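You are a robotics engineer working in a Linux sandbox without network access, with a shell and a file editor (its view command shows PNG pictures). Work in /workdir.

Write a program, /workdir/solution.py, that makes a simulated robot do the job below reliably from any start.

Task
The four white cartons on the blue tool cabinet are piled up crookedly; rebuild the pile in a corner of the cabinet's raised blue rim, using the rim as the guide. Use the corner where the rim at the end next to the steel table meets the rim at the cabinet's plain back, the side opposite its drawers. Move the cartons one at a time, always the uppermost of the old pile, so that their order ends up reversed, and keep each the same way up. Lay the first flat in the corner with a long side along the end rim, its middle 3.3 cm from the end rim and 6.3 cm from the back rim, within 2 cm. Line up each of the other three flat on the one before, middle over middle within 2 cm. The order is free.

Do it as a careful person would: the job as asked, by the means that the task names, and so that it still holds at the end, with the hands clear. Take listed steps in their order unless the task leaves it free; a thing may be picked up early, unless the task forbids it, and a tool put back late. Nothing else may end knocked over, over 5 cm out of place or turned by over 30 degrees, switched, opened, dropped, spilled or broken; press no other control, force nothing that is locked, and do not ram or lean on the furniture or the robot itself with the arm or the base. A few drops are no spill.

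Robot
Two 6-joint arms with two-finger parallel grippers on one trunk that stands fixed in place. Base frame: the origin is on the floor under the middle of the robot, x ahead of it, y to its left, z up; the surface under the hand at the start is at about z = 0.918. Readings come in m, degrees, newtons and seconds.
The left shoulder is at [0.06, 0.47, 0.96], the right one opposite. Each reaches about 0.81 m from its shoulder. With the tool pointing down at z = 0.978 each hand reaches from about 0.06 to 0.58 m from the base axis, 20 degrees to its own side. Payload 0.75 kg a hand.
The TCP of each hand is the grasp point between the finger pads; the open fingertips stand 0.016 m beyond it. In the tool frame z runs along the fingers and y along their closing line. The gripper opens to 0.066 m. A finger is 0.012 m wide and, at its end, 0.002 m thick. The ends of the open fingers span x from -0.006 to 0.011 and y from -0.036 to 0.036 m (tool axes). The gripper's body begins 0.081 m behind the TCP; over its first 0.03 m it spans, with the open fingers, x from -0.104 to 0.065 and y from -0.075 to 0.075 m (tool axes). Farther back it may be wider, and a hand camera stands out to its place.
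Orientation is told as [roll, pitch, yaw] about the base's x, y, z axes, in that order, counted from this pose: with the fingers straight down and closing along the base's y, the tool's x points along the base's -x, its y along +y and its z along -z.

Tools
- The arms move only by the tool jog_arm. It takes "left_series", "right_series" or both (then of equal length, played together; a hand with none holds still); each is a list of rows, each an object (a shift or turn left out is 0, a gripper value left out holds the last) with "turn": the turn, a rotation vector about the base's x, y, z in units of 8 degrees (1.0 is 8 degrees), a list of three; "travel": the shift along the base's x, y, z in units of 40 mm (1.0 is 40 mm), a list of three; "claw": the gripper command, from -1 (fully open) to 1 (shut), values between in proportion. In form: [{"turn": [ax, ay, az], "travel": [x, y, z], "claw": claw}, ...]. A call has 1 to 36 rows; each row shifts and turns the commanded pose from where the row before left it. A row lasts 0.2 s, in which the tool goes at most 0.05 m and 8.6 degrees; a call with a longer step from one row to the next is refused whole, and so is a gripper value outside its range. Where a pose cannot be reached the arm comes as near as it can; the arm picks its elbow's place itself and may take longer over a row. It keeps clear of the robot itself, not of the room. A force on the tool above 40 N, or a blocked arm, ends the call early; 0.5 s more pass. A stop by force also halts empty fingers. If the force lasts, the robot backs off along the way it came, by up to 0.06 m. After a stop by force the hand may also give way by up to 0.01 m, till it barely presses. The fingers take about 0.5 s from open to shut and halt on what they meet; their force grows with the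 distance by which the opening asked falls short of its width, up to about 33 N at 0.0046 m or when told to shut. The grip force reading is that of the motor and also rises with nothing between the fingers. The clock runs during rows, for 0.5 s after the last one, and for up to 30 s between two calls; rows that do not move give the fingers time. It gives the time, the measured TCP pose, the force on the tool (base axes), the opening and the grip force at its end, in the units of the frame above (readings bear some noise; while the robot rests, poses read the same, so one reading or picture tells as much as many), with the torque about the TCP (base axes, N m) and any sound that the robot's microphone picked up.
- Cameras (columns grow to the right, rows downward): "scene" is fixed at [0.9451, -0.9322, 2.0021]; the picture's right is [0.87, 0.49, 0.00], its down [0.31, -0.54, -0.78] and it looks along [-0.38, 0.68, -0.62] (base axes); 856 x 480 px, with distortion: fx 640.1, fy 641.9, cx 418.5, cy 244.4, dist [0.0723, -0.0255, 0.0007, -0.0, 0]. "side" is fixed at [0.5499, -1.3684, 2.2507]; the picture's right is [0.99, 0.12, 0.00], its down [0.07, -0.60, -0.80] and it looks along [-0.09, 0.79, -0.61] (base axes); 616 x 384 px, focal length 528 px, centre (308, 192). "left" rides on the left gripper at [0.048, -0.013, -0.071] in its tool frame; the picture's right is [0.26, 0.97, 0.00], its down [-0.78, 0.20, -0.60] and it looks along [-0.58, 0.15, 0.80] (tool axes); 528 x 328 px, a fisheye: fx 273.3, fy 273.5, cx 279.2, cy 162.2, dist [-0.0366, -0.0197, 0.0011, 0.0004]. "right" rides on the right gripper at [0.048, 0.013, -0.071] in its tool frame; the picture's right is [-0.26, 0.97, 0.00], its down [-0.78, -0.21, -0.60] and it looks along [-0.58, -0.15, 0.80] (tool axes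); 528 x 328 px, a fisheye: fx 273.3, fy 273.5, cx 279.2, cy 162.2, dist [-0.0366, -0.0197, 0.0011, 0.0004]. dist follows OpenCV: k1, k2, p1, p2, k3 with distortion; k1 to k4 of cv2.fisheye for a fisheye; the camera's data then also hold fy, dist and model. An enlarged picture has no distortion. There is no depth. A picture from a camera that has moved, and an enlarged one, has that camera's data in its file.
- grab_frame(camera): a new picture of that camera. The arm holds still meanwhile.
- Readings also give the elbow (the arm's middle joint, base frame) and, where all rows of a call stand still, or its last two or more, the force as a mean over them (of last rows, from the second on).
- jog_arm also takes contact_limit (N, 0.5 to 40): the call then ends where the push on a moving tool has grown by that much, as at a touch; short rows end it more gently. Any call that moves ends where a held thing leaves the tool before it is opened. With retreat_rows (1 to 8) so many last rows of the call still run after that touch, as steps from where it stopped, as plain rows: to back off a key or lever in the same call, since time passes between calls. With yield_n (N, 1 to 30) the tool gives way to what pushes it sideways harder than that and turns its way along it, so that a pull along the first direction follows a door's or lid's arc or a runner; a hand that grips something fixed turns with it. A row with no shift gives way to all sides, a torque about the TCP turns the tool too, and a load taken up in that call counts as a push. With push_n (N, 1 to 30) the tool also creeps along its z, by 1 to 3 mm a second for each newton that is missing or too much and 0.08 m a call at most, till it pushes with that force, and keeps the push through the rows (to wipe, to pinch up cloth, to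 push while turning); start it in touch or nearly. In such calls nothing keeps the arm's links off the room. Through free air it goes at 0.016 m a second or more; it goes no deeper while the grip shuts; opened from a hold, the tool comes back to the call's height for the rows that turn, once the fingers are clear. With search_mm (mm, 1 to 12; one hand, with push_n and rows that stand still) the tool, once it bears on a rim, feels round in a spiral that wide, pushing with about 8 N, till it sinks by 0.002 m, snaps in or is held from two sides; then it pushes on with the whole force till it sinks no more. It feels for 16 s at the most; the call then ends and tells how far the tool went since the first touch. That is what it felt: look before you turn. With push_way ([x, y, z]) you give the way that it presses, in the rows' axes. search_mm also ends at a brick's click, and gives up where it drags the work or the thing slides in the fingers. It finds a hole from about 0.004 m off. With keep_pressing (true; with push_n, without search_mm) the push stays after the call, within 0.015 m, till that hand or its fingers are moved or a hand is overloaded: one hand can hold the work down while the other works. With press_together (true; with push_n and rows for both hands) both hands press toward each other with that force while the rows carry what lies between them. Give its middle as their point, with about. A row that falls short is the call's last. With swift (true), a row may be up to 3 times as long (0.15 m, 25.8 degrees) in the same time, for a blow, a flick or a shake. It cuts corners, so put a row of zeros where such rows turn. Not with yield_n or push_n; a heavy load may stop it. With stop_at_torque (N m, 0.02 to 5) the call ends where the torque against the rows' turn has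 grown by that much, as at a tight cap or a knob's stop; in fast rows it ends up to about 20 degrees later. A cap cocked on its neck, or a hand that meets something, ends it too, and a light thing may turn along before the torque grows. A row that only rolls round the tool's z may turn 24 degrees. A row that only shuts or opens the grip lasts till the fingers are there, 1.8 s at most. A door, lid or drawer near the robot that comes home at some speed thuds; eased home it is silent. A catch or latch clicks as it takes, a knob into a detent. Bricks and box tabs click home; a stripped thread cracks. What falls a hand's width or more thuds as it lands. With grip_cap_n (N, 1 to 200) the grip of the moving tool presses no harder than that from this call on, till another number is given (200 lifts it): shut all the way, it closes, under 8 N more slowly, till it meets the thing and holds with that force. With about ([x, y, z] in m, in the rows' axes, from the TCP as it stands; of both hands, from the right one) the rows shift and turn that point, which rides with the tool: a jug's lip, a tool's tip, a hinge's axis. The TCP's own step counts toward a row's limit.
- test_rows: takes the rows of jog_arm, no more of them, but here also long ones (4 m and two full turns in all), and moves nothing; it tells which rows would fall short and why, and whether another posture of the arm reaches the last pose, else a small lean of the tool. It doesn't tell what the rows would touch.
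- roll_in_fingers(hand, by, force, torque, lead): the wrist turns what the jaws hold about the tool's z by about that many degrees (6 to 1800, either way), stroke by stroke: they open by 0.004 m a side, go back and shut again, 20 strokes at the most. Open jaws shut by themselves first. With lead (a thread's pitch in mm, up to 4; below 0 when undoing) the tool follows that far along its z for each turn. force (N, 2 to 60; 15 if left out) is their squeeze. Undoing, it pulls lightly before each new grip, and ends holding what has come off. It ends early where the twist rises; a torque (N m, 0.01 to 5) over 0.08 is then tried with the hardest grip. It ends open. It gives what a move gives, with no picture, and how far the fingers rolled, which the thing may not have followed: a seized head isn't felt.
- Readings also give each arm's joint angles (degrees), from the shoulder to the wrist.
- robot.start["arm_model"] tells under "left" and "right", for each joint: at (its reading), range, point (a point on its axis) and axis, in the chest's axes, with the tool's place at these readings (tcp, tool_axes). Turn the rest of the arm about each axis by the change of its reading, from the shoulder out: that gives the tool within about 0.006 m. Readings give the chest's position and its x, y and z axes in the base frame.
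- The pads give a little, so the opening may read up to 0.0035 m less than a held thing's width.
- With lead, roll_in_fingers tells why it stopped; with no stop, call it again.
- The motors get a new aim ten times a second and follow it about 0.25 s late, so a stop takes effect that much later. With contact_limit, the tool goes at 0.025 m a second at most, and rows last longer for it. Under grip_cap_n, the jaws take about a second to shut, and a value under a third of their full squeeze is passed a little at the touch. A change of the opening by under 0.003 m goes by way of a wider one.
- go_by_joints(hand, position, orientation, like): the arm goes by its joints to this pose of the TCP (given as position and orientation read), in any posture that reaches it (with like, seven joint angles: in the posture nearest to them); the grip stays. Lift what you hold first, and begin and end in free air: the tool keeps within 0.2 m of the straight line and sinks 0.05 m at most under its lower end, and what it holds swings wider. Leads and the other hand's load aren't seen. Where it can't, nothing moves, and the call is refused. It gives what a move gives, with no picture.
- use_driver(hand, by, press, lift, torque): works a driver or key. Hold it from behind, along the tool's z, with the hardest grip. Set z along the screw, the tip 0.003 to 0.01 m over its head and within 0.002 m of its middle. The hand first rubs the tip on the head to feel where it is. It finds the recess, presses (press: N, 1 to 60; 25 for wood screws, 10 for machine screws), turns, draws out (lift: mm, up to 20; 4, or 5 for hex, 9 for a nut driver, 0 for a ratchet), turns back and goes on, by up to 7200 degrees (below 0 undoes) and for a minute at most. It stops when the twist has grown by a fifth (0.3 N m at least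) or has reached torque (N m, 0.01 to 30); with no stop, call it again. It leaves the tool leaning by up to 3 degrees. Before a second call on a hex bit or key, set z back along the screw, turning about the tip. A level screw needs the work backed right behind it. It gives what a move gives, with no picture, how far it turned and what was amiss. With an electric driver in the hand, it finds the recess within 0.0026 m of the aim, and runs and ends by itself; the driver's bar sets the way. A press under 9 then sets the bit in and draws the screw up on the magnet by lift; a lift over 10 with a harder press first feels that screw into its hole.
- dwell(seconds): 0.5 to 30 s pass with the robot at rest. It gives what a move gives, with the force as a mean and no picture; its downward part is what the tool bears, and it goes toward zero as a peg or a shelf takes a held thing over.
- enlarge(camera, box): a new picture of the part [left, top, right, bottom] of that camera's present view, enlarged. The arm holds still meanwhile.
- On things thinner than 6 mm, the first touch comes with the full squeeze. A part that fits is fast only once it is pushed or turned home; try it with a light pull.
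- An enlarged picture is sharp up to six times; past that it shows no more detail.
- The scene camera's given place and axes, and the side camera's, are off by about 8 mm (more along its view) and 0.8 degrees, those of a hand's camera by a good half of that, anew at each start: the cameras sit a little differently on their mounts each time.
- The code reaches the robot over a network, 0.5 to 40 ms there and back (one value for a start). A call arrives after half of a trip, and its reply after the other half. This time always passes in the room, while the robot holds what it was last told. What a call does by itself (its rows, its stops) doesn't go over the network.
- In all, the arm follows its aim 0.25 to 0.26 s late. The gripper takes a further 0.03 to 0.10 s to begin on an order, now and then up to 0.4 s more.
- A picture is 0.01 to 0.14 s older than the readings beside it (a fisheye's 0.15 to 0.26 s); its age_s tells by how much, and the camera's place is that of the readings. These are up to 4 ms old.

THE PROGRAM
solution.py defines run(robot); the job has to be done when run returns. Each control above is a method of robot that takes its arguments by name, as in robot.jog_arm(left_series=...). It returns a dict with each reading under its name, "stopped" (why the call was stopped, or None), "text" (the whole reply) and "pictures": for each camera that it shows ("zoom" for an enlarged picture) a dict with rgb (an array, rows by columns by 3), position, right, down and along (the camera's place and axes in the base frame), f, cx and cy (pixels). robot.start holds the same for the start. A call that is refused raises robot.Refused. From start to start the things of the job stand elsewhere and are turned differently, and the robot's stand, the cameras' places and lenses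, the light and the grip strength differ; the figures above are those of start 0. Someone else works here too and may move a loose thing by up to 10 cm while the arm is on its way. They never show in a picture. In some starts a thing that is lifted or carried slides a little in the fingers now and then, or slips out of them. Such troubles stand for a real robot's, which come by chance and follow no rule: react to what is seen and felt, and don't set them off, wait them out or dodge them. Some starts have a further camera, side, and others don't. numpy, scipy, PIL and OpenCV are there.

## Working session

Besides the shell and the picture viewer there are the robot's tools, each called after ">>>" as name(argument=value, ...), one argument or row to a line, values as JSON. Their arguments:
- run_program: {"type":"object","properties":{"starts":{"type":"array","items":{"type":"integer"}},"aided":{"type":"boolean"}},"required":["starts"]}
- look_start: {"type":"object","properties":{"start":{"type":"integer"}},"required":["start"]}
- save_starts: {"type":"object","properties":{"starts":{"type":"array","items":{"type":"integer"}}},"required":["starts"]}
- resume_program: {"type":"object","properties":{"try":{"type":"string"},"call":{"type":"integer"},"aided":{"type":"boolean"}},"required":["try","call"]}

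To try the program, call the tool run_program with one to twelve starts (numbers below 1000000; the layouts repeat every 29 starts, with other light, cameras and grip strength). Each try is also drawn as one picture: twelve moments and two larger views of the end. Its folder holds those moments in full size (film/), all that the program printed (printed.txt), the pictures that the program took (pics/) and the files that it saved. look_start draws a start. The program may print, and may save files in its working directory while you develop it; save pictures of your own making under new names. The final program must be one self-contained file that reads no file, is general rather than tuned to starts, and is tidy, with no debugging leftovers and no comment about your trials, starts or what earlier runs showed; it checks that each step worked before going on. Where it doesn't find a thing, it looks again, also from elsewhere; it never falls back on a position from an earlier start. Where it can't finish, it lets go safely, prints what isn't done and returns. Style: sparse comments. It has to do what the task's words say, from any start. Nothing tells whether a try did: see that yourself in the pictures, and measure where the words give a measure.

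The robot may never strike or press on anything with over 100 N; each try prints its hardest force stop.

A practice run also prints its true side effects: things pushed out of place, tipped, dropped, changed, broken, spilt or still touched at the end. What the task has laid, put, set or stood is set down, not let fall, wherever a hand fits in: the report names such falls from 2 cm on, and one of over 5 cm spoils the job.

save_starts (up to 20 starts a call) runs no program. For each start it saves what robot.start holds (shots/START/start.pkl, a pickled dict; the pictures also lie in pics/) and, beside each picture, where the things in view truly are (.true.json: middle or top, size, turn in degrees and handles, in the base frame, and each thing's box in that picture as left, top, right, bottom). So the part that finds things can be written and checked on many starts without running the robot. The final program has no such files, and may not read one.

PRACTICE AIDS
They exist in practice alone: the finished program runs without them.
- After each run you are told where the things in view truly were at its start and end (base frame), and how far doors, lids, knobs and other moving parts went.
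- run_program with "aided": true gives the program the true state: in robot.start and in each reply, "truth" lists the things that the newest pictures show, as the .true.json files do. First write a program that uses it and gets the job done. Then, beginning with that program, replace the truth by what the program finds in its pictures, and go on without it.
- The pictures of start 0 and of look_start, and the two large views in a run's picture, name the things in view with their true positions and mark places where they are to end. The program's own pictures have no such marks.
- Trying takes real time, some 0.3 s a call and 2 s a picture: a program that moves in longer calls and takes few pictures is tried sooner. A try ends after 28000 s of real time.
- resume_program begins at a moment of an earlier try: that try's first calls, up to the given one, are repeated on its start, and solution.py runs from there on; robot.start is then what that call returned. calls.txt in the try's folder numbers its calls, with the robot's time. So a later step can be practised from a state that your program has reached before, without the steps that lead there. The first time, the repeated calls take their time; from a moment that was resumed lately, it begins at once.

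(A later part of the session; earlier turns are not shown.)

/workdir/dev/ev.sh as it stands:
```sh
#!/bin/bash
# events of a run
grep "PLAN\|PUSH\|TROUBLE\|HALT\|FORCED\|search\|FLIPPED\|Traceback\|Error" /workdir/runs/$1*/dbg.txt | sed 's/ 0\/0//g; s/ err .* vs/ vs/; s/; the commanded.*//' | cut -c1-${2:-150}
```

>>> run_program(
  starts=[348,356,357,358,359,361,363,366,368,370,371,373],
)

```text
start 348: the program ran to its end; ended at 260 s after 193 calls; force stops 0; side effects: none; picture: runs/029_start348/film.png
truly, at the start (base frame, m): white carton middle [0.495, 0.297, 1.03], turned -95.0 degrees; tool cabinet top top [0.5, 0.28, 0.89], turned 90.0 degrees; white carton middle [0.485, 0.302, 0.99], turned -74.0 degrees; white carton middle [0.496, 0.297, 0.95], turned -108.0 degrees; white carton middle [0.49, 0.297, 0.91], turned -90.0 degrees; spray cleaner trigger middle [0.34, -0.407, 1.143], turned to -0.0 degrees (shut 0.0, open 20.0); spray cleaner middle [0.34, -0.37, 1.053], turned 90.0 degrees; ink pad middle [0.335, -0.6, 0.926], turned 90.0 degrees; drain jug middle [0.49, -0.36, 0.99], turned 90.0 degrees; sponge middle [0.495, -0.525, 0.934]; rubber stamp middle [0.34, -0.73, 0.957], turned 90.0 degrees; batch record pad middle [0.485, -0.68, 0.921], turned 90.0 degrees
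truly, at the end (base frame, m): white carton middle [0.341, -0.021, 0.91], turned -90.0 degrees; tool cabinet top top [0.5, 0.28, 0.89], turned 90.0 degrees; white carton middle [0.343, -0.015, 0.95], turned -90.0 degrees; white carton middle [0.343, -0.018, 0.99], turned -90.0 degrees; white carton middle [0.344, -0.018, 1.03], turned -90.0 degrees; spray cleaner trigger middle [0.34, -0.407, 1.143], turned to -0.0 degrees (shut 0.0, open 20.0); spray cleaner middle [0.34, -0.37, 1.053], turned 90.0 degrees; ink pad middle [0.335, -0.6, 0.926], turned 90.0 degrees; drain jug middle [0.49, -0.36, 0.99], turned 90.0 degrees
truly, parts that move: spray cleaner trigger turns from 0 (shut) to 20 (open) degrees: -0 at the start, -0 to -0 on the way, -0 at the end; top tool cabinet drawer slides from 0 (shut) to 375 (open) mm: 0 at the start, 0 to 0 on the way, 0 at the end; second tool cabinet drawer slides from 0 (shut) to 375 (open) mm: 0 at the start, 0 to 0 on the way, 0 at the end; third tool cabinet drawer slides from 0 (shut) to 375 (open) mm: 0 at the start, 0 to 0 on the way, 0 at the end; fourth tool cabinet drawer slides from 0 (shut) to 375 (open) mm: 0 at the start, 0 to 0 on the way, 0 at the end
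Looking again, since a move ended early (stopped in row 8 (left hand): the held thing left the tool; the commanded pose is now the measured one).
Done: the four cartons are piled in the corner.

start 356: the program ran to its end; ended at 283 s after 229 calls; force stops 0; side effects: none; picture: runs/029_start356/film.png
truly, at the start (base frame, m): white carton middle [0.394, 0.04, 1.03], turned -95.0 degrees; tool cabinet top top [0.5, 0.18, 0.89], turned 90.0 degrees; white carton middle [0.384, 0.045, 0.99], turned -74.0 degrees; white carton middle [0.395, 0.04, 0.95], turned -108.0 degrees; white carton middle [0.389, 0.04, 0.91], turned -90.0 degrees; spray cleaner middle [0.34, -0.47, 1.053], turned 90.0 degrees; spray cleaner trigger middle [0.34, -0.507, 1.143], turned to -0.0 degrees (shut 0.0, open 20.0)
truly, at the end (base frame, m): white carton middle [0.34, -0.12, 0.91], turned -89.0 degrees; tool cabinet top top [0.5, 0.18, 0.89], turned 90.0 degrees; white carton middle [0.34, -0.121, 0.95], turned -89.0 degrees; white carton middle [0.345, -0.125, 0.99], turned -89.0 degrees; white carton middle [0.345, -0.119, 1.03], turned -89.0 degrees; spray cleaner trigger middle [0.34, -0.507, 1.143], turned to -0.0 degrees (shut 0.0, open 20.0); spray cleaner middle [0.34, -0.47, 1.053], turned 90.0 degrees; drain jug middle [0.49, -0.46, 0.99], turned 90.0 degrees
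truly, parts that move: spray cleaner trigger turns from 0 (shut) to 20 (open) degrees: -0 at the start, -0 to -0 on the way, -0 at the end; top tool cabinet drawer slides from 0 (shut) to 375 (open) mm: 0 at the start, 0 to 0 on the way, 0 at the end; second tool cabinet drawer slides from 0 (shut) to 375 (open) mm: 0 at the start, 0 to 0 on the way, 0 at the end; third tool cabinet drawer slides from 0 (shut) to 375 (open) mm: 0 at the start, 0 to 0 on the way, 0 at the end
Looking again, since the carton hung by its edge.
Done: the four cartons are piled in the corner.

start 357: the program ran to its end; ended at 274 s after 219 calls; force stops 0; side effects: none; picture: runs/029_start357/film.png
truly, at the start (base frame, m): white carton middle [0.545, 0.059, 1.03], turned -95.0 degrees; tool cabinet top top [0.55, 0.23, 0.89], turned 90.0 degrees; white carton middle [0.535, 0.064, 0.99], turned -74.0 degrees; white carton middle [0.546, 0.059, 0.95], turned -108.0 degrees; white carton middle [0.54, 0.059, 0.91], turned -90.0 degrees; spray cleaner trigger middle [0.39, -0.457, 1.143], turned to -0.0 degrees (shut 0.0, open 20.0); spray cleaner middle [0.39, -0.42, 1.053], turned 90.0 degrees; drain jug middle [0.54, -0.41, 0.99], turned 90.0 degrees; ink pad middle [0.385, -0.65, 0.926], turned 90.0 degrees; sponge middle [0.545, -0.575, 0.934]; rubber stamp middle [0.39, -0.78, 0.957], turned 90.0 degrees; batch record pad middle [0.535, -0.73, 0.921], turned 90.0 degrees
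truly, at the end (base frame, m): white carton middle [0.39, -0.07, 0.91], turned -90.0 degrees; tool cabinet top top [0.55, 0.23, 0.89], turned 90.0 degrees; white carton middle [0.393, -0.066, 0.95], turned -92.0 degrees; white carton middle [0.394, -0.068, 0.99], turned -90.0 degrees; white carton middle [0.394, -0.069, 1.03], turned 91.0 degrees; spray cleaner trigger middle [0.39, -0.457, 1.143], turned to -0.0 degrees (shut 0.0, open 20.0); spray cleaner middle [0.39, -0.42, 1.053], turned 90.0 degrees
truly, parts that move: spray cleaner trigger turns from 0 (shut) to 20 (open) degrees: -0 at the start, -0 to -0 on the way, -0 at the end; top tool cabinet drawer slides from 0 (shut) to 375 (open) mm: 0 at the start, 0 to 0 on the way, 0 at the end; second tool cabinet drawer slides from 0 (shut) to 375 (open) mm: 0 at the start, 0 to 0 on the way, 0 at the end; third tool cabinet drawer slides from 0 (shut) to 375 (open) mm: 0 at the start, 0 to 0 on the way, 0 at the end; fourth tool cabinet drawer slides from 0 (shut) to 375 (open) mm: 0 at the start, 0 to 0 on the way, 0 at the end
Done: the four cartons are piled in the corner.

start 358: the program ran to its end; ended at 283 s after 220 calls; force stops 0; side effects: none; picture: runs/029_start358/film.png
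truly, at the start (base frame, m): white carton middle [0.495, -0.001, 1.03], turned -95.0 degrees; white carton middle [0.485, 0.004, 0.99], turned -74.0 degrees; white carton middle [0.496, -0.001, 0.95], turned -108.0 degrees; white carton middle [0.49, -0.001, 0.91], turned -90.0 degrees; spray cleaner middle [0.339, -0.467, 1.053], turned 79.0 degrees; spray cleaner trigger middle [0.332, -0.503, 1.143], turned to -0.0 degrees (shut 0.0, open 20.0)
truly, at the end (base frame, m): white carton middle [0.34, -0.117, 0.91], turned -89.0 degrees; tool cabinet top top [0.5, 0.18, 0.89], turned 90.0 degrees; white carton middle [0.347, -0.115, 0.95], turned -89.0 degrees; white carton middle [0.344, -0.119, 0.99], turned 90.0 degrees; white carton middle [0.343, -0.121, 1.03], turned -89.0 degrees; spray cleaner trigger middle [0.332, -0.503, 1.143], turned to -0.0 degrees (shut 0.0, open 20.0); spray cleaner middle [0.339, -0.467, 1.053], turned 79.0 degrees; drain jug middle [0.49, -0.46, 0.99], turned 90.0 degrees
truly, parts that move: spray cleaner trigger turns from 0 (shut) to 20 (open) degrees: -0 at the start, -0 to -0 on the way, -0 at the end; top tool cabinet drawer slides from 0 (shut) to 375 (open) mm: 0 at the start, 0 to 0 on the way, 0 at the end; second tool cabinet drawer slides from 0 (shut) to 375 (open) mm: 0 at the start, 0 to 0 on the way, 0 at the end; third tool cabinet drawer slides from 0 (shut) to 375 (open) mm: 0 at the start, 0 to 0 on the way, 0 at the end; fourth tool cabinet drawer slides from 0 (shut) to 375 (open) mm: 0 at the start, 0 to 0 on the way, 0 at the end
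Looking again, since a carton has moved.
Done: the four cartons are piled in the corner.

start 359: the program ran to its end; ended at 234 s after 203 calls; force stops 0; side effects: none; picture: runs/029_start359/film.png
truly, at the start (base frame, m): white carton middle [0.495, 0.061, 1.03], turned -95.0 degrees; tool cabinet top top [0.5, 0.28, 0.89], turned 90.0 degrees; white carton middle [0.485, 0.066, 0.99], turned -74.0 degrees; white carton middle [0.496, 0.061, 0.95], turned -108.0 degrees; white carton middle [0.49, 0.061, 0.91], turned -90.0 degrees; spray cleaner trigger middle [0.34, -0.407, 1.143], turned to -0.0 degrees (shut 0.0, open 20.0); spray cleaner middle [0.34, -0.37, 1.053], turned 90.0 degrees; drain jug middle [0.49, -0.36, 0.99], turned 90.0 degrees; ink pad middle [0.335, -0.6, 0.926], turned 90.0 degrees; sponge middle [0.495, -0.525, 0.934]; rubber stamp middle [0.34, -0.73, 0.957], turned 90.0 degrees; batch record pad middle [0.485, -0.68, 0.921], turned 90.0 degrees; stop gate middle [0.572, -0.756, 0.981], turned to 0.0 degrees (shut 0.0, open 90.0)
truly, at the end (base frame, m): white carton middle [0.342, -0.018, 0.91], turned -90.0 degrees; tool cabinet top top [0.5, 0.28, 0.89], turned 90.0 degrees; white carton middle [0.343, -0.018, 0.95], turned -90.0 degrees; white carton middle [0.342, -0.018, 0.99], turned -89.0 degrees; white carton middle [0.343, -0.019, 1.03], turned -89.0 degrees; spray cleaner trigger middle [0.34, -0.407, 1.143], turned to -0.0 degrees (shut 0.0, open 20.0); spray cleaner middle [0.34, -0.37, 1.053], turned 90.0 degrees; ink pad middle [0.335, -0.6, 0.926], turned 90.0 degrees; drain jug middle [0.49, -0.36, 0.99], turned 90.0 degrees
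truly, parts that move: spray cleaner trigger turns from 0 (shut) to 20 (open) degrees: -0 at the start, -0 to -0 on the way, -0 at the end; stop gate turns from 0 (shut) to 90 (open) degrees: 0 at the start, 0 to 0 on the way, 0 at the end; top tool cabinet drawer slides from 0 (shut) to 375 (open) mm: 0 at the start, 0 to 0 on the way, 0 at the end; second tool cabinet drawer slides from 0 (shut) to 375 (open) mm: 0 at the start, 0 to 0 on the way, 0 at the end; third tool cabinet drawer slides from 0 (shut) to 375 (open) mm: 0 at the start, 0 to 0 on the way, 0 at the end; fourth tool cabinet drawer slides from 0 (shut) to 375 (open) mm: 0 at the start, 0 to 0 on the way, 0 at the end
Done: the four cartons are piled in the corner.

start 361: the program ran to its end; ended at 504 s after 307 calls; force stops 0; side effects: none; picture: runs/029_start361/film.png
truly, at the start (base frame, m): white carton middle [0.495, 0.123, 1.03], turned -95.0 degrees; tool cabinet top top [0.5, 0.23, 0.89], turned 90.0 degrees; white carton middle [0.485, 0.128, 0.99], turned -74.0 degrees; white carton middle [0.496, 0.123, 0.95], turned -108.0 degrees; white carton middle [0.49, 0.123, 0.91], turned -90.0 degrees; spray cleaner trigger middle [0.34, -0.457, 1.143], turned to -0.0 degrees (shut 0.0, open 20.0); spray cleaner middle [0.34, -0.42, 1.053], turned 90.0 degrees; drain jug middle [0.49, -0.41, 0.99], turned 90.0 degrees; ink pad middle [0.335, -0.65, 0.926], turned 90.0 degrees; sponge middle [0.495, -0.575, 0.934]; rubber stamp middle [0.34, -0.78, 0.957], turned 90.0 degrees; batch record pad middle [0.485, -0.73, 0.921], turned 90.0 degrees
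truly, at the end (base frame, m): white carton middle [0.342, -0.07, 0.91], turned -89.0 degrees; tool cabinet top top [0.5, 0.23, 0.89], turned 90.0 degrees; white carton middle [0.343, -0.067, 0.95], turned -90.0 degrees; white carton middle [0.343, -0.07, 0.99], turned -90.0 degrees; white carton middle [0.34, -0.07, 1.03], turned -89.0 degrees; spray cleaner trigger middle [0.34, -0.457, 1.143], turned to -0.0 degrees (shut 0.0, open 20.0); spray cleaner middle [0.34, -0.42, 1.053], turned 90.0 degrees; drain jug middle [0.49, -0.41, 0.99], turned 90.0 degrees; ink pad middle [0.335, -0.65, 0.926], turned 90.0 degrees
truly, parts that move: spray cleaner trigger turns from 0 (shut) to 20 (open) degrees: -0 at the start, -0 to -0 on the way, -0 at the end; top tool cabinet drawer slides from 0 (shut) to 375 (open) mm: 0 at the start, 0 to 0 on the way, 0 at the end; second tool cabinet drawer slides from 0 (shut) to 375 (open) mm: 0 at the start, 0 to 0 on the way, 0 at the end; third tool cabinet drawer slides from 0 (shut) to 375 (open) mm: 0 at the start, 0 to 0 on the way, 0 at the end; fourth tool cabinet drawer slides from 0 (shut) to 375 (open) mm: 0 at the start, 0 to 0 on the way, 0 at the end
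Looking again, since a move ended early (stopped in row 11 (left hand): the held thing left the tool; the commanded pose is now the measured one).
Looking again, since a carton has left the fingers.
Looking again, since a move ended early (stopped in row 1 (right hand): the held thing left the tool; the commanded pose is now the measured one).
Looking again, since a carton is not where it was.
Done: the four cartons are piled in the corner.

start 363: the program ran to its end; ended at 231 s after 174 calls; force stops 0; side effects: none; picture: runs/029_start363/film.png
truly, at the start (base frame, m): white carton middle [0.569, 0.29, 1.03], turned -95.0 degrees; tool cabinet top top [0.5, 0.43, 0.89], turned 90.0 degrees; white carton middle [0.559, 0.295, 0.99], turned -74.0 degrees; white carton middle [0.57, 0.29, 0.95], turned -108.0 degrees; white carton middle [0.564, 0.29, 0.91], turned -90.0 degrees; spray cleaner trigger middle [0.34, -0.257, 1.143], turned to -0.0 degrees (shut 0.0, open 20.0); ink pad middle [0.335, -0.45, 0.926], turned 90.0 degrees; rubber stamp middle [0.34, -0.58, 0.957], turned 90.0 degrees; spray cleaner middle [0.34, -0.22, 1.053], turned 90.0 degrees; batch record pad middle [0.485, -0.53, 0.921], turned 90.0 degrees; sponge middle [0.495, -0.375, 0.934]; stop gate middle [0.572, -0.606, 0.981], turned to 0.0 degrees (shut 0.0, open 90.0); drain jug middle [0.49, -0.21, 0.99], turned 90.0 degrees
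truly, at the end (base frame, m): white carton middle [0.341, 0.129, 0.91], turned 91.0 degrees; tool cabinet top top [0.5, 0.43, 0.89], turned 90.0 degrees; white carton middle [0.341, 0.13, 0.95], turned -89.0 degrees; white carton middle [0.342, 0.131, 0.99], turned 91.0 degrees; white carton middle [0.34, 0.135, 1.03], turned -89.0 degrees; spray cleaner trigger middle [0.34, -0.257, 1.143], turned to -0.0 degrees (shut 0.0, open 20.0); spray cleaner middle [0.34, -0.22, 1.053], turned 90.0 degrees; ink pad middle [0.335, -0.45, 0.926], turned 90.0 degrees; rubber stamp middle [0.34, -0.58, 0.957], turned 90.0 degrees; drain jug middle [0.49, -0.21, 0.99], turned 90.0 degrees; sponge middle [0.495, -0.375, 0.934]
truly, parts that move: spray cleaner trigger turns from 0 (shut) to 20 (open) degrees: -0 at the start, -0 to -0 on the way, -0 at the end; stop gate turns from 0 (shut) to 90 (open) degrees: 0 at the start, 0 to 0 on the way, 0 at the end; top tool cabinet drawer slides from 0 (shut) to 375 (open) mm: 0 at the start, 0 to 0 on the way, 0 at the end; second tool cabinet drawer slides from 0 (shut) to 375 (open) mm: 0 at the start, 0 to 0 on the way, 0 at the end; third tool cabinet drawer slides from 0 (shut) to 375 (open) mm: 0 at the start, 0 to 0 on the way, 0 at the end; fourth tool cabinet drawer slides from 0 (shut) to 375 (open) mm: 0 at the start, 0 to 0 on the way, 0 at the end
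Done: the four cartons are piled in the corner.

start 366: the program ran to its end; ended at 326 s after 260 calls; force stops 1, the hardest at 40 N; side effects: none; picture: runs/029_start366/film.png
truly, at the start (base frame, m): white carton middle [0.528, -0.01, 1.03], turned -95.0 degrees; tool cabinet top top [0.5, 0.13, 0.89], turned 90.0 degrees; white carton middle [0.518, -0.005, 0.99], turned -74.0 degrees; white carton middle [0.529, -0.01, 0.95], turned -108.0 degrees; white carton middle [0.523, -0.01, 0.91], turned -90.0 degrees; spray cleaner middle [0.34, -0.52, 1.053], turned 90.0 degrees; spray cleaner trigger middle [0.34, -0.557, 1.143], turned to -0.0 degrees (shut 0.0, open 20.0)
truly, at the end (base frame, m): white carton middle [0.342, -0.17, 0.91], turned -89.0 degrees; tool cabinet top top [0.5, 0.13, 0.89], turned 90.0 degrees; white carton middle [0.345, -0.167, 0.95], turned -89.0 degrees; white carton middle [0.344, -0.171, 0.99], turned 91.0 degrees; white carton middle [0.345, -0.172, 1.03], turned -90.0 degrees; spray cleaner trigger middle [0.34, -0.557, 1.143], turned to -0.0 degrees (shut 0.0, open 20.0); spray cleaner middle [0.34, -0.52, 1.053], turned 90.0 degrees; drain jug middle [0.49, -0.51, 0.99], turned 90.0 degrees
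truly, parts that move: spray cleaner trigger turns from 0 (shut) to 20 (open) degrees: -0 at the start, -0 to -0 on the way, -0 at the end; top tool cabinet drawer slides from 0 (shut) to 375 (open) mm: 0 at the start, 0 to 0 on the way, 0 at the end; second tool cabinet drawer slides from 0 (shut) to 375 (open) mm: 0 at the start, 0 to 0 on the way, 0 at the end; third tool cabinet drawer slides from 0 (shut) to 375 (open) mm: 0 at the start, 0 to 0 on the way, 0 at the end
Looking again, since a move ended early (stopped in row 4 (right hand): the force on the tool passed its limit at 40 N (the readings are from after the stop); the commanded pose is now the measured one).
Done: the four cartons are piled in the corner.

start 368: the program ran to its end; ended at 224 s after 181 calls; force stops 0; side effects: none; picture: runs/029_start368/film.png
truly, at the start (base frame, m): white carton middle [0.495, -0.047, 1.03], turned -95.0 degrees; tool cabinet top top [0.5, 0.23, 0.89], turned 90.0 degrees; white carton middle [0.485, -0.042, 0.99], turned -74.0 degrees; white carton middle [0.496, -0.047, 0.95], turned -108.0 degrees; white carton middle [0.49, -0.047, 0.91], turned -90.0 degrees; spray cleaner middle [0.34, -0.42, 1.053], turned 90.0 degrees; drain jug middle [0.49, -0.41, 0.99], turned 90.0 degrees
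truly, at the end (base frame, m): white carton middle [0.339, -0.072, 0.91], turned -90.0 degrees; tool cabinet top top [0.5, 0.23, 0.89], turned 90.0 degrees; white carton middle [0.342, -0.072, 0.95], turned -89.0 degrees; white carton middle [0.343, -0.069, 0.99], turned -90.0 degrees; white carton middle [0.341, -0.07, 1.03], turned -89.0 degrees; spray cleaner trigger middle [0.34, -0.457, 1.143], turned to -0.0 degrees (shut 0.0, open 20.0); spray cleaner middle [0.34, -0.42, 1.053], turned 90.0 degrees; drain jug middle [0.49, -0.41, 0.99], turned 90.0 degrees; ink pad middle [0.335, -0.65, 0.926], turned 90.0 degrees
truly, parts that move: top tool cabinet drawer slides from 0 (shut) to 375 (open) mm: 0 at the start, 0 to 0 on the way, 0 at the end; second tool cabinet drawer slides from 0 (shut) to 375 (open) mm: 0 at the start, 0 to 0 on the way, 0 at the end; third tool cabinet drawer slides from 0 (shut) to 375 (open) mm: 0 at the start, 0 to 0 on the way, 0 at the end; main switch turns from 0 (shut) to 90 (open) degrees: 90 at the start, 90 to 90 on the way, 90 at the end; spray cleaner trigger turns from 0 (shut) to 20 (open) degrees: -0 at the start, -0 to -0 on the way, -0 at the end
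Done: the four cartons are piled in the corner.

start 370: the program ran to its end; ended at 209 s after 178 calls; force stops 0; side effects: none; picture: runs/029_start370/film.png
truly, at the start (base frame, m): white carton middle [0.495, 0.097, 1.03], turned -95.0 degrees; tool cabinet top top [0.5, 0.28, 0.89], turned 90.0 degrees; white carton middle [0.485, 0.102, 0.99], turned -74.0 degrees; white carton middle [0.496, 0.097, 0.95], turned -108.0 degrees; white carton middle [0.49, 0.097, 0.91], turned -90.0 degrees; spray cleaner trigger middle [0.34, -0.407, 1.143], turned to -0.0 degrees (shut 0.0, open 20.0); spray cleaner middle [0.34, -0.37, 1.053], turned 90.0 degrees; ink pad middle [0.335, -0.6, 0.926], turned 90.0 degrees; drain jug middle [0.49, -0.36, 0.99], turned 90.0 degrees; sponge middle [0.495, -0.525, 0.934]; rubber stamp middle [0.34, -0.73, 0.957], turned 90.0 degrees; batch record pad middle [0.485, -0.68, 0.921], turned 90.0 degrees; stop gate middle [0.572, -0.756, 0.981], turned to 0.0 degrees (shut 0.0, open 90.0)
truly, at the end (base frame, m): white carton middle [0.341, -0.021, 0.91], turned -90.0 degrees; tool cabinet top top [0.5, 0.28, 0.89], turned 90.0 degrees; white carton middle [0.343, -0.02, 0.95], turned -90.0 degrees; white carton middle [0.342, -0.018, 0.99], turned -89.0 degrees; white carton middle [0.343, -0.017, 1.03], turned -89.0 degrees; spray cleaner trigger middle [0.34, -0.407, 1.143], turned to -0.0 degrees (shut 0.0, open 20.0); spray cleaner middle [0.34, -0.37, 1.053], turned 90.0 degrees; drain jug middle [0.49, -0.36, 0.99], turned 90.0 degrees; ink pad middle [0.335, -0.6, 0.926], turned 90.0 degrees
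truly, parts that move: spray cleaner trigger turns from 0 (shut) to 20 (open) degrees: -0 at the start, -0 to -0 on the way, -0 at the end; stop gate turns from 0 (shut) to 90 (open) degrees: 0 at the start, 0 to 0 on the way, 0 at the end; top tool cabinet drawer slides from 0 (shut) to 375 (open) mm: 0 at the start, 0 to 0 on the way, 0 at the end; second tool cabinet drawer slides from 0 (shut) to 375 (open) mm: 0 at the start, 0 to 0 on the way, 0 at the end; third tool cabinet drawer slides from 0 (shut) to 375 (open) mm: 0 at the start, 0 to 0 on the way, 0 at the end; fourth tool cabinet drawer slides from 0 (shut) to 375 (open) mm: 0 at the start, 0 to 0 on the way, 0 at the end
Done: the four cartons are piled in the corner.

start 371: the program ran to its end; ended at 250 s after 213 calls; force stops 0; side effects: none; picture: runs/029_start371/film.png
truly, at the start (base frame, m): white carton middle [0.599, 0.14, 1.03], turned -95.0 degrees; tool cabinet top top [0.55, 0.28, 0.89], turned 90.0 degrees; white carton middle [0.589, 0.145, 0.99], turned -74.0 degrees; white carton middle [0.6, 0.14, 0.95], turned -108.0 degrees; white carton middle [0.594, 0.14, 0.91], turned -90.0 degrees; spray cleaner trigger middle [0.39, -0.407, 1.143], turned to -0.0 degrees (shut 0.0, open 20.0); spray cleaner middle [0.39, -0.37, 1.053], turned 90.0 degrees; ink pad middle [0.385, -0.6, 0.926], turned 90.0 degrees; drain jug middle [0.54, -0.36, 0.99], turned 90.0 degrees; sponge middle [0.545, -0.525, 0.934]; rubber stamp middle [0.39, -0.73, 0.957], turned 90.0 degrees; batch record pad middle [0.535, -0.68, 0.921], turned 90.0 degrees
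truly, at the end (base frame, m): white carton middle [0.393, -0.019, 0.91], turned -90.0 degrees; tool cabinet top top [0.55, 0.28, 0.89], turned 90.0 degrees; white carton middle [0.393, -0.016, 0.95], turned -91.0 degrees; white carton middle [0.393, -0.019, 0.99], turned -90.0 degrees; white carton middle [0.394, -0.02, 1.03], turned -89.0 degrees; spray cleaner trigger middle [0.39, -0.407, 1.143], turned to -0.0 degrees (shut 0.0, open 20.0); spray cleaner middle [0.39, -0.37, 1.053], turned 90.0 degrees; ink pad middle [0.385, -0.6, 0.926], turned 90.0 degrees; drain jug middle [0.54, -0.36, 0.99], turned 90.0 degrees
truly, parts that move: spray cleaner trigger turns from 0 (shut) to 20 (open) degrees: -0 at the start, -0 to -0 on the way, -0 at the end; top tool cabinet drawer slides from 0 (shut) to 375 (open) mm: 0 at the start, 0 to 0 on the way, 0 at the end; second tool cabinet drawer slides from 0 (shut) to 375 (open) mm: 0 at the start, 0 to 0 on the way, 0 at the end; third tool cabinet drawer slides from 0 (shut) to 375 (open) mm: 0 at the start, 0 to 0 on the way, 0 at the end; fourth tool cabinet drawer slides from 0 (shut) to 375 (open) mm: 0 at the start, 0 to 0 on the way, 0 at the end
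Looking again, since the carton hung by its edge.
Done: the four cartons are piled in the corner.

start 373: the program ran to its end; ended at 403 s after 318 calls; force stops 0; side effects: none; picture: runs/029_start373/film.png
truly, at the start (base frame, m): white carton middle [0.495, 0.123, 1.03], turned -95.0 degrees; tool cabinet top top [0.5, 0.18, 0.89], turned 90.0 degrees; white carton middle [0.485, 0.128, 0.99], turned -74.0 degrees; white carton middle [0.496, 0.123, 0.95], turned -108.0 degrees; white carton middle [0.49, 0.123, 0.91], turned -90.0 degrees; spray cleaner trigger middle [0.34, -0.507, 1.143], turned to -0.0 degrees (shut 0.0, open 20.0); spray cleaner middle [0.34, -0.47, 1.053], turned 90.0 degrees; drain jug middle [0.49, -0.46, 0.99], turned 90.0 degrees; ink pad middle [0.335, -0.7, 0.926], turned 90.0 degrees; sponge middle [0.495, -0.625, 0.934]; rubber stamp middle [0.34, -0.83, 0.957], turned 90.0 degrees; batch record pad middle [0.485, -0.78, 0.921], turned 90.0 degrees
truly, at the end (base frame, m): white carton middle [0.341, -0.12, 0.91], turned -89.0 degrees; tool cabinet top top [0.5, 0.18, 0.89], turned 90.0 degrees; white carton middle [0.343, -0.115, 0.95], turned -89.0 degrees; white carton middle [0.342, -0.117, 0.99], turned -89.0 degrees; white carton middle [0.342, -0.12, 1.03], turned -89.0 degrees; spray cleaner trigger middle [0.34, -0.507, 1.143], turned to -0.0 degrees (shut 0.0, open 20.0); spray cleaner middle [0.34, -0.47, 1.053], turned 90.0 degrees; drain jug middle [0.49, -0.46, 0.99], turned 90.0 degrees
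truly, parts that move: spray cleaner trigger turns from 0 (shut) to 20 (open) degrees: -0 at the start, -0 to -0 on the way, -0 at the end; top tool cabinet drawer slides from 0 (shut) to 375 (open) mm: 0 at the start, 0 to 0 on the way, 0 at the end; second tool cabinet drawer slides from 0 (shut) to 375 (open) mm: 0 at the start, 0 to 0 on the way, 0 at the end; third tool cabinet drawer slides from 0 (shut) to 375 (open) mm: 0 at the start, 0 to 0 on the way, 0 at the end
Done: the four cartons are piled in the corner.
```

```bash
cd /workdir && ls && ls runs 2>/dev/null | tail -5; cat build; wc -l src/*.py; dev/ev.sh 029_start366 | head -80
```

```text
__pycache__
build
dev
pics
py
runs
shots
solution.py
src
src_v1
src_v2
src_v3
src_v4
src_v5
src_v6
start0
view
029_start366
029_start368
029_start370
029_start371
029_start373
#!/bin/bash
cd /workdir
cat src/p*.py > solution.py
if [ -n "$1" ]; then echo "VERBOSE=$1" >> solution.py; cat dev/debug_tail.py >> solution.py; fi
python3 -m py_compile solution.py && wc -l solution.py
  631 src/p1_vision.py
  238 src/p2_arm.py
  248 src/p3_scene.py
  321 src/p4_plan.py
  341 src/p5_job.py
 1779 total
[  6   6.7] PLAN 0.5s #0 right grip 55/10/5/15 from 0.524 -0.012 1.030 -5 U to 0.339 -0.171 0.910 0 U direct
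[  9  21.0] PLAN 0.6s #0 right grip 50/10/5/15 from 0.524 -0.012 1.030 -5 U to 0.339 -0.171 0.910 0 U direct
[ 28  46.6] TROUBLE a move ended early (stopped in row 4 (right hand): the force on the tool passed its limit at 40 N (the readings are from after the
[ 48  71.5] search 2.1s   
[ 48  71.5] PLAN 0.1s #0 right grip 40/0/0/15 from 0.397 0.091 0.910 26 U to 0.339 -0.171 0.910 0 U direct
[ 91 124.2] PLAN 0.1s #1 right grip 45/0/0/21 from 0.514 -0.007 0.990 16 U to 0.339 -0.171 0.950 0 U direct
[130 166.7] PLAN 0.5s #2 left grip 45/0/0/21 from 0.525 -0.013 0.950 162 U to 0.361 -0.008 0.910 75 U RELAY
[134 176.5] PLAN 0.6s #2 left grip 45/0/0/21 from 0.525 -0.013 0.950 162 U to 0.361 -0.008 0.910 105 U RELAY
[171 221.5] PLAN 0.1s #2 right grip 15/0/0/21 from 0.366 -0.013 0.910 106 U to 0.339 -0.171 0.990 0 U direct
[212 271.5] PLAN 0.1s #3 right grip 45/0/0/21 from 0.519 -0.012 0.910 0 U to 0.339 -0.171 1.030 0 U direct
[260 325.9] search 1.5s   
```

```bash
cd /workdir && cat dev/_j.py; ./py dev/_j.py 029_start366 right 18 34; cat runs/029_start366/printed.txt | tail -30; cat src/p2_arm.py
```

```text
from dev.tools import *
S=load()
L=pickle.load(open(glob.glob('/workdir/runs/%s*'%sys.argv[1])[0]+'/rec.pkl','rb'))['log']; h=sys.argv[2]
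for i in range(int(sys.argv[3]),int(sys.argv[4])):
    n,k,r=L[i]
    if n!='jog_arm': continue
    R=S.Rotation.from_euler('xyz',r[h+'_orientation'],degrees=True).as_matrix()@S.TOOL_DOWN
    print(i,len(k.get(h+'_series',[])),'J',fmt(r[h+'_joint angles'],'%.0f'),'| q',fmt(S.joint_angles(h,R,np.array(r[h+'_position']))/S.DEG,'%.0f'),'| p',fmt(r[h+'_position'],'%.3f'),'| F',fmt(r[h+'_contact_force'],'%.0f'),r['text'][:230].split('time_s')[0].strip())
18 4 J 57 39 0 42 -38 71 67 | q 57 50 30 -38 71 68 | p 0.496 -0.013 1.067 | F -8 -12 -7 
19 5 J 57 39 0 42 -38 70 68 | q 57 50 31 -38 70 68 | p 0.498 -0.013 1.062 | F 7 10 3 
20 8 J 56 39 0 45 -39 68 69 | q 56 51 34 -39 68 69 | p 0.504 -0.016 1.046 | F -2 -2 -3 
21 5 J 56 39 0 46 -39 67 70 | q 56 51 34 -39 67 70 | p 0.506 -0.016 1.044 | F -6 -8 -5 
24 4 J 56 39 0 45 -39 67 70 | q 56 51 34 -39 67 70 | p 0.506 -0.017 1.045 | F -4 -6 -1 
25 8 J 56 42 0 35 -37 74 64 | q 56 53 24 -37 74 64 | p 0.506 -0.015 1.073 | F 6 8 2 
28 18 J 56 40 0 38 -37 72 65 | q 56 51 27 -37 72 65 | p 0.501 -0.016 1.075 | F -19 -28 -13 
29 15 J 67 35 0 73 -42 38 72 | q 67 46 62 -42 38 72 | p 0.381 0.073 0.943 | F 3 11 -2 
Looking again, since a move ended early (stopped in row 4 (right hand): the force on the tool passed its limit at 40 N (the readings are from after the stop); the commanded pose is now the measured one).
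Done: the four cartons are piled in the corner.


SHOULDERS = {"left": np.array([0.06, 0.47, 0.96]), "right": np.array([0.06, -0.47, 0.96])}
UPPER_ARM, FOREARM, WRIST = 0.3059, 0.3, 0.2
# Joint order: base turn, upper arm from upright, elbow bend, wrist roll, wrist bend, tool roll.
PLAN_LIMITS = np.array([[-150, -60, 20, -150, 12, -160], [150, 76, 150, 150, 121, 160]]) * DEG
AIM_LIMITS = np.array([[-172, -88, 8, -172, 0, -172], [172, 80, 162, 172, 124, 172]]) * DEG
LEAST_BEND = 14 * DEG
# How far the joints may be from their readings, followed by the spread of the shoulder's place.
OFFSET_SPREAD = np.r_[np.array([0.9, 0.15, 0.15, 2.3, 1.1, 2.0]) * DEG, spread((0.01, 0.01, 0.003), 0.4)]
OPEN_GAP = 0.066
PAD = np.array([0.0035, 0.0, 0.016])
LENS = np.array([0.048, 0.0, -0.071])
# Sizes and middles of the finger rail, the hand camera, the housing opposite it and the wrist.
HAND_PARTS = (((0.07, 0.152, 0.045), (0, 0, -0.0925)), ((0.036, 0.056, 0.034), (0.048, 0, -0.083)),
              ((0.09, 0.056, 0.055), (-0.075, 0, -0.1025)), ((0.074, 0.074, 0.115), (0, 0, -0.1675)))


class Trouble(Exception):
    """A step went wrong; the job can go on after a new look."""


class Unseen(Trouble):
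    """The fingers hold something, but no picture shows how."""


class Halt(Exception):
    """The job cannot go on."""


def about(axis, angles):
    angles = np.asarray(angles, float)
    return turn(np.outer(angles.ravel(), axis)).reshape(angles.shape + (3, 3))


def limited(vector, length):
    return unit(vector) * min(norm(vector), length)


def joint_angles(hand, R, t, least_bend=0.0):
    wrist = t - WRIST * R[..., 2] - SHOULDERS[hand]
    cosine = (norm(wrist) ** 2 - UPPER_ARM ** 2 - FOREARM ** 2) / (2 * UPPER_ARM * FOREARM)
    bend = np.arccos(np.clip(cosine, -1, np.cos(least_bend)))
    base = np.arctan2(wrist[..., 1], wrist[..., 0])
    lift = (np.arctan2(norm(wrist[..., :2]), wrist[..., 2])
            - np.arctan2(FOREARM * np.sin(bend), UPPER_ARM + FOREARM * np.cos(bend)))
    M = np.swapaxes(about(EZ, base) @ about(EY, lift + bend), -1, -2) @ R
    return np.stack([base, lift, bend, np.arctan2(M[..., 1, 2], M[..., 0, 2]), np.arccos(np.clip(M[..., 2, 2], -1, 1)),
                     np.arctan2(M[..., 2, 1], -M[..., 2, 0])], -1)


def links(hand, q):
    """Axes and far end of the upper arm, the forearm and the tool."""
    q = np.moveaxis(q, -1, 0)
    upper = about(EZ, q[0]) @ about(EY, q[1])
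    fore = upper @ about(EY, q[2])
    tool = fore @ about(EZ, q[3]) @ about(EY, q[4]) @ about(EZ, q[5])
    elbow = SHOULDERS[hand] + UPPER_ARM * upper[..., 2]
    wrist = elbow + FOREARM * fore[..., 2]
    return (upper, elbow), (fore, wrist), (tool, wrist + WRIST * tool[..., 2])


def joint_room(q):
    return np.minimum(q - PLAN_LIMITS[0], PLAN_LIMITS[1] - q).min(-1)


def friction_lag(q):
    """How far each joint trails its aim while it turns; at the shoulder this grows with the reach."""
    reach = np.abs(UPPER_ARM * np.sin(q[..., 1]) + FOREARM * np.sin(q[..., 1] + q[..., 2]))
    return np.stack(np.broadcast_arrays(0.1, 0.2 + 2.1 * reach, 0.3, 0.12, 0.2, 0.1), -1) * DEG


def paced(q, rows):
    """A path of joint angles resampled row by row, with a soft start and stop; rows is what each step may take."""
    effort = np.r_[0, np.cumsum(np.maximum(rows, np.abs(np.diff(q, axis=0)).max(1) / (8 * DEG)))]
    count = int(effort[-1] + min(effort[-1], 2)) + 1
    speed = np.minimum(1, np.minimum(np.arange(count) + 0.5, count - 0.5 - np.arange(count)) / 2)
    times = np.r_[0, np.cumsum(speed)] / speed.sum() * effort[-1]
    return np.stack([np.interp(times, effort, column) for column in q.T], -1)


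def with_lead(q):
    """Aims that run ahead of each joint by what friction holds it back, and ease off at the end."""
    aims, sense = [], np.zeros(6)
    for i, lag in enumerate(friction_lag(q)):
        ahead = q[i:] - q[i]
        clear = np.abs(ahead) > 0.2 * lag
        sense = np.where(clear.any(0), np.sign(ahead[clear.argmax(0), range(6)]), sense)
        aims.append(q[i] + sense * lag)
    return np.array([*aims, aims[-1], q[-1]])


def camera_frame(picture):
    axes = np.array([picture["right"], picture["down"], picture["along"]]).T
    return Frame(turn(rotvec(axes)), picture["position"])


class Arm:
    """One arm. Its tool frame is where the pictures put the tool, which is not quite where the motors do."""

    def __init__(self, robot, hand):
        self.robot, self.hand = robot, hand
        self.tool = Frame()
        self.sightings = {}
        self.offsets = np.zeros(6)
        self.rest = Frame()
        self.mount = None
        self.load = None
        self.misses = []
        self.read(robot.start)
        self.aim = self.reading

    @property
    def sag(self):
        return self.aim.t - self.reading.t

    def read(self, reply):
        R = Rotation.from_euler("xyz", reply[self.hand + "_orientation"], degrees=True).as_matrix() @ TOOL_DOWN
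        self.reading = Frame(R, reply[self.hand + "_position"])
        self.q = joint_angles(self.hand, self.reading.R, self.reading.t)
        self.gap = reply[self.hand + "_finger_gap"]
        self.tool.R, self.tool.t = self.pose_at(self.q)

    def pose_at(self, q):
        R, t = links(self.hand, q + self.offsets)[2]
        return self.rest.R @ R, t + self.rest.t

    def joints_for(self, R, t):
        return joint_angles(self.hand, self.rest.R.T @ R, t - self.rest.t, LEAST_BEND) - self.offsets

    def accept_tool(self):
        """Explains the tool poses seen so far by offsets of the joints, and keeps what is left of the latest."""
        R, t = links(self.hand, self.q + 1e-5 * np.eye(6))[2]
        slopes = np.c_[t - self.reading.t, rotvec(R @ self.reading.R.T)].T / 1e-5
        seen = np.r_[self.tool.t - self.reading.t, rotvec(self.tool.R @ self.reading.R.T)]
        self.sightings[tuple(np.rint(self.q / 0.4))] = np.c_[slopes, np.eye(6), seen] / spread(0.002, 0.35)[:, None]
        rows = np.concatenate([*self.sightings.values(), np.c_[np.diag(1 / OFFSET_SPREAD), np.zeros(12)]])
        self.offsets = np.linalg.lstsq(rows[:, :-1], rows[:, -1], rcond=None)[0][:6]
        R, t = links(self.hand, self.q + self.offsets)[2]
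        self.rest = Frame(self.tool.R @ R.T, self.tool.t - t)

    def boxes(self):
        R, t = self.tool.pose()
        fingers = [((0.03, 0.02, 0.097), (0, side * (self.gap / 2 + 0.01), -0.0325)) for side in (-1, 1)]
        parts = [Box(size, R, t + R @ centre) for size, centre in (*fingers, *HAND_PARTS)]
        return parts + [Box((0.08, 0.08, 0.36), axes, end - 0.15 * axes[:, 2]) for axes, end in links(self.hand, self.q)[:2]]

    def holds(self):
        return self.gap > CARTON[2] - 0.008

    def check(self, reply):
        self.read(reply)
        cut_short = reply["stopped"] or next((name for name in reply if "out of reach" in name), None)
        if cut_short:
            self.aim = self.reading
            raise Trouble(f"a move ended early ({cut_short})")
        if self.load is not None and not self.holds():
            raise Trouble("a carton has left the fingers")

    def jog(self, rows):
        for first in range(0, len(rows), 36):
            self.check(self.robot.jog_arm(**{self.hand + "_series": rows[first:first + 36]}))

    def path(self, poses):
        """Close-set joint angles from here through the poses."""
        stops = [self.q] + [self.joints_for(pose.R, pose.t) for pose in poses]
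        steps = (np.linspace(a, b, 3 + int(np.abs(b - a).max() / (1.5 * DEG)))[1:] for a, b in zip(stops, stops[1:]))
        return np.concatenate([[self.q], *steps])

    def follow(self, poses, pace=0.035):
        """Goes through the poses at pace metres a row, keeping the present sag of the arm under its aim."""
        q = self.path(poses)
        R, t = links(self.hand, with_lead(paced(q, norm(np.diff(self.pose_at(q)[1], axis=0)) / pace)))[2]
        tilt = turn(limited(rotvec(self.aim.R @ self.reading.R.T), 4 * DEG))
        q = joint_angles(self.hand, tilt @ R, t + limited(self.sag, 0.025), AIM_LIMITS[0, 2])
        rows = []
        for aim in map(Frame, *links(self.hand, np.clip(q, *AIM_LIMITS))[2]):
            shift, swing = (aim.t - self.aim.t) / 0.04, rotvec(aim.R @ self.aim.R.T) / (8 * DEG)
            parts = 1 + int(max(norm(shift) / 1.2, norm(swing) / 1.05))
            rows += [{"travel": (shift / parts).tolist(), "turn": (swing / parts).tolist()}] * parts
            self.aim = aim
        self.jog(rows)

    def shift(self, by, pace):
        self.follow([Frame(self.tool.R, self.tool.t + by)], pace)

    def settle(self, pose, tolerance):
        for _ in range(3):
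            if self.tool.is_at(pose, tolerance, 1.5):
                break
            self.follow([pose], 0.012)
            if not self.tool.is_at(pose, 0.025, 6):
                raise Trouble(f"the {self.hand} arm does not get where it is sent")

    def centre_on(self, carton, axis, tolerance):
        """Brings the pads over the carton's middle plane, if it can by the base joint, which has the least friction."""
        across, shoulder = carton.R @ axis, SHOULDERS[self.hand]
        for _ in range(4):
            pad = self.tool.to_room(PAD)
            off, lever = (pad - carton.t) @ across, np.cross(EZ, pad - shoulder) @ across
            if abs(off) < tolerance:
                break
            if abs(lever) > 0.15:
                swing = turn(EZ * -off / lever)
                self.follow([Frame(swing @ self.tool.R, shoulder + swing @ (self.tool.t - shoulder))])
            else:
                self.shift(-off * across, 0.012)

    def set_claw(self, claw):
        self.jog([{"claw": claw}] * 4)

    def let_go(self):
        carton, self.load = self.load, None
        carton.attach(None)
        return carton

    def look(self):
        self.check(self.robot.dwell(seconds=0.5))
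        picture = self.robot.grab_frame(camera=self.hand)["pictures"][self.hand]
        mount = self.mount
        if mount is None:
            mount = camera_frame(picture)
            mount.attach(self.reading)
        view = View(picture, Frame(mount.R, mount.t, self.tool))
        if self.mount is not None:
            view.hide_fingers(self.tool, self.gap)
        return view

    def calibrate(self):
        """Places the hand camera by the outline of the open fingers; gives the view, or None if they don't show well."""
        view = self.look()
        fit = Fit(lambda: finger_samples(view, self.tool, self.gap), {view.camera: spread(0.0045, 0.4)}).solve()
        share, count = fit.support(self.tool)
        if share < 0.7 or count < 20:
            return None
        self.mount = Frame(view.camera.R, view.camera.t)
        view.hide_fingers(self.tool, self.gap)
        return view
```

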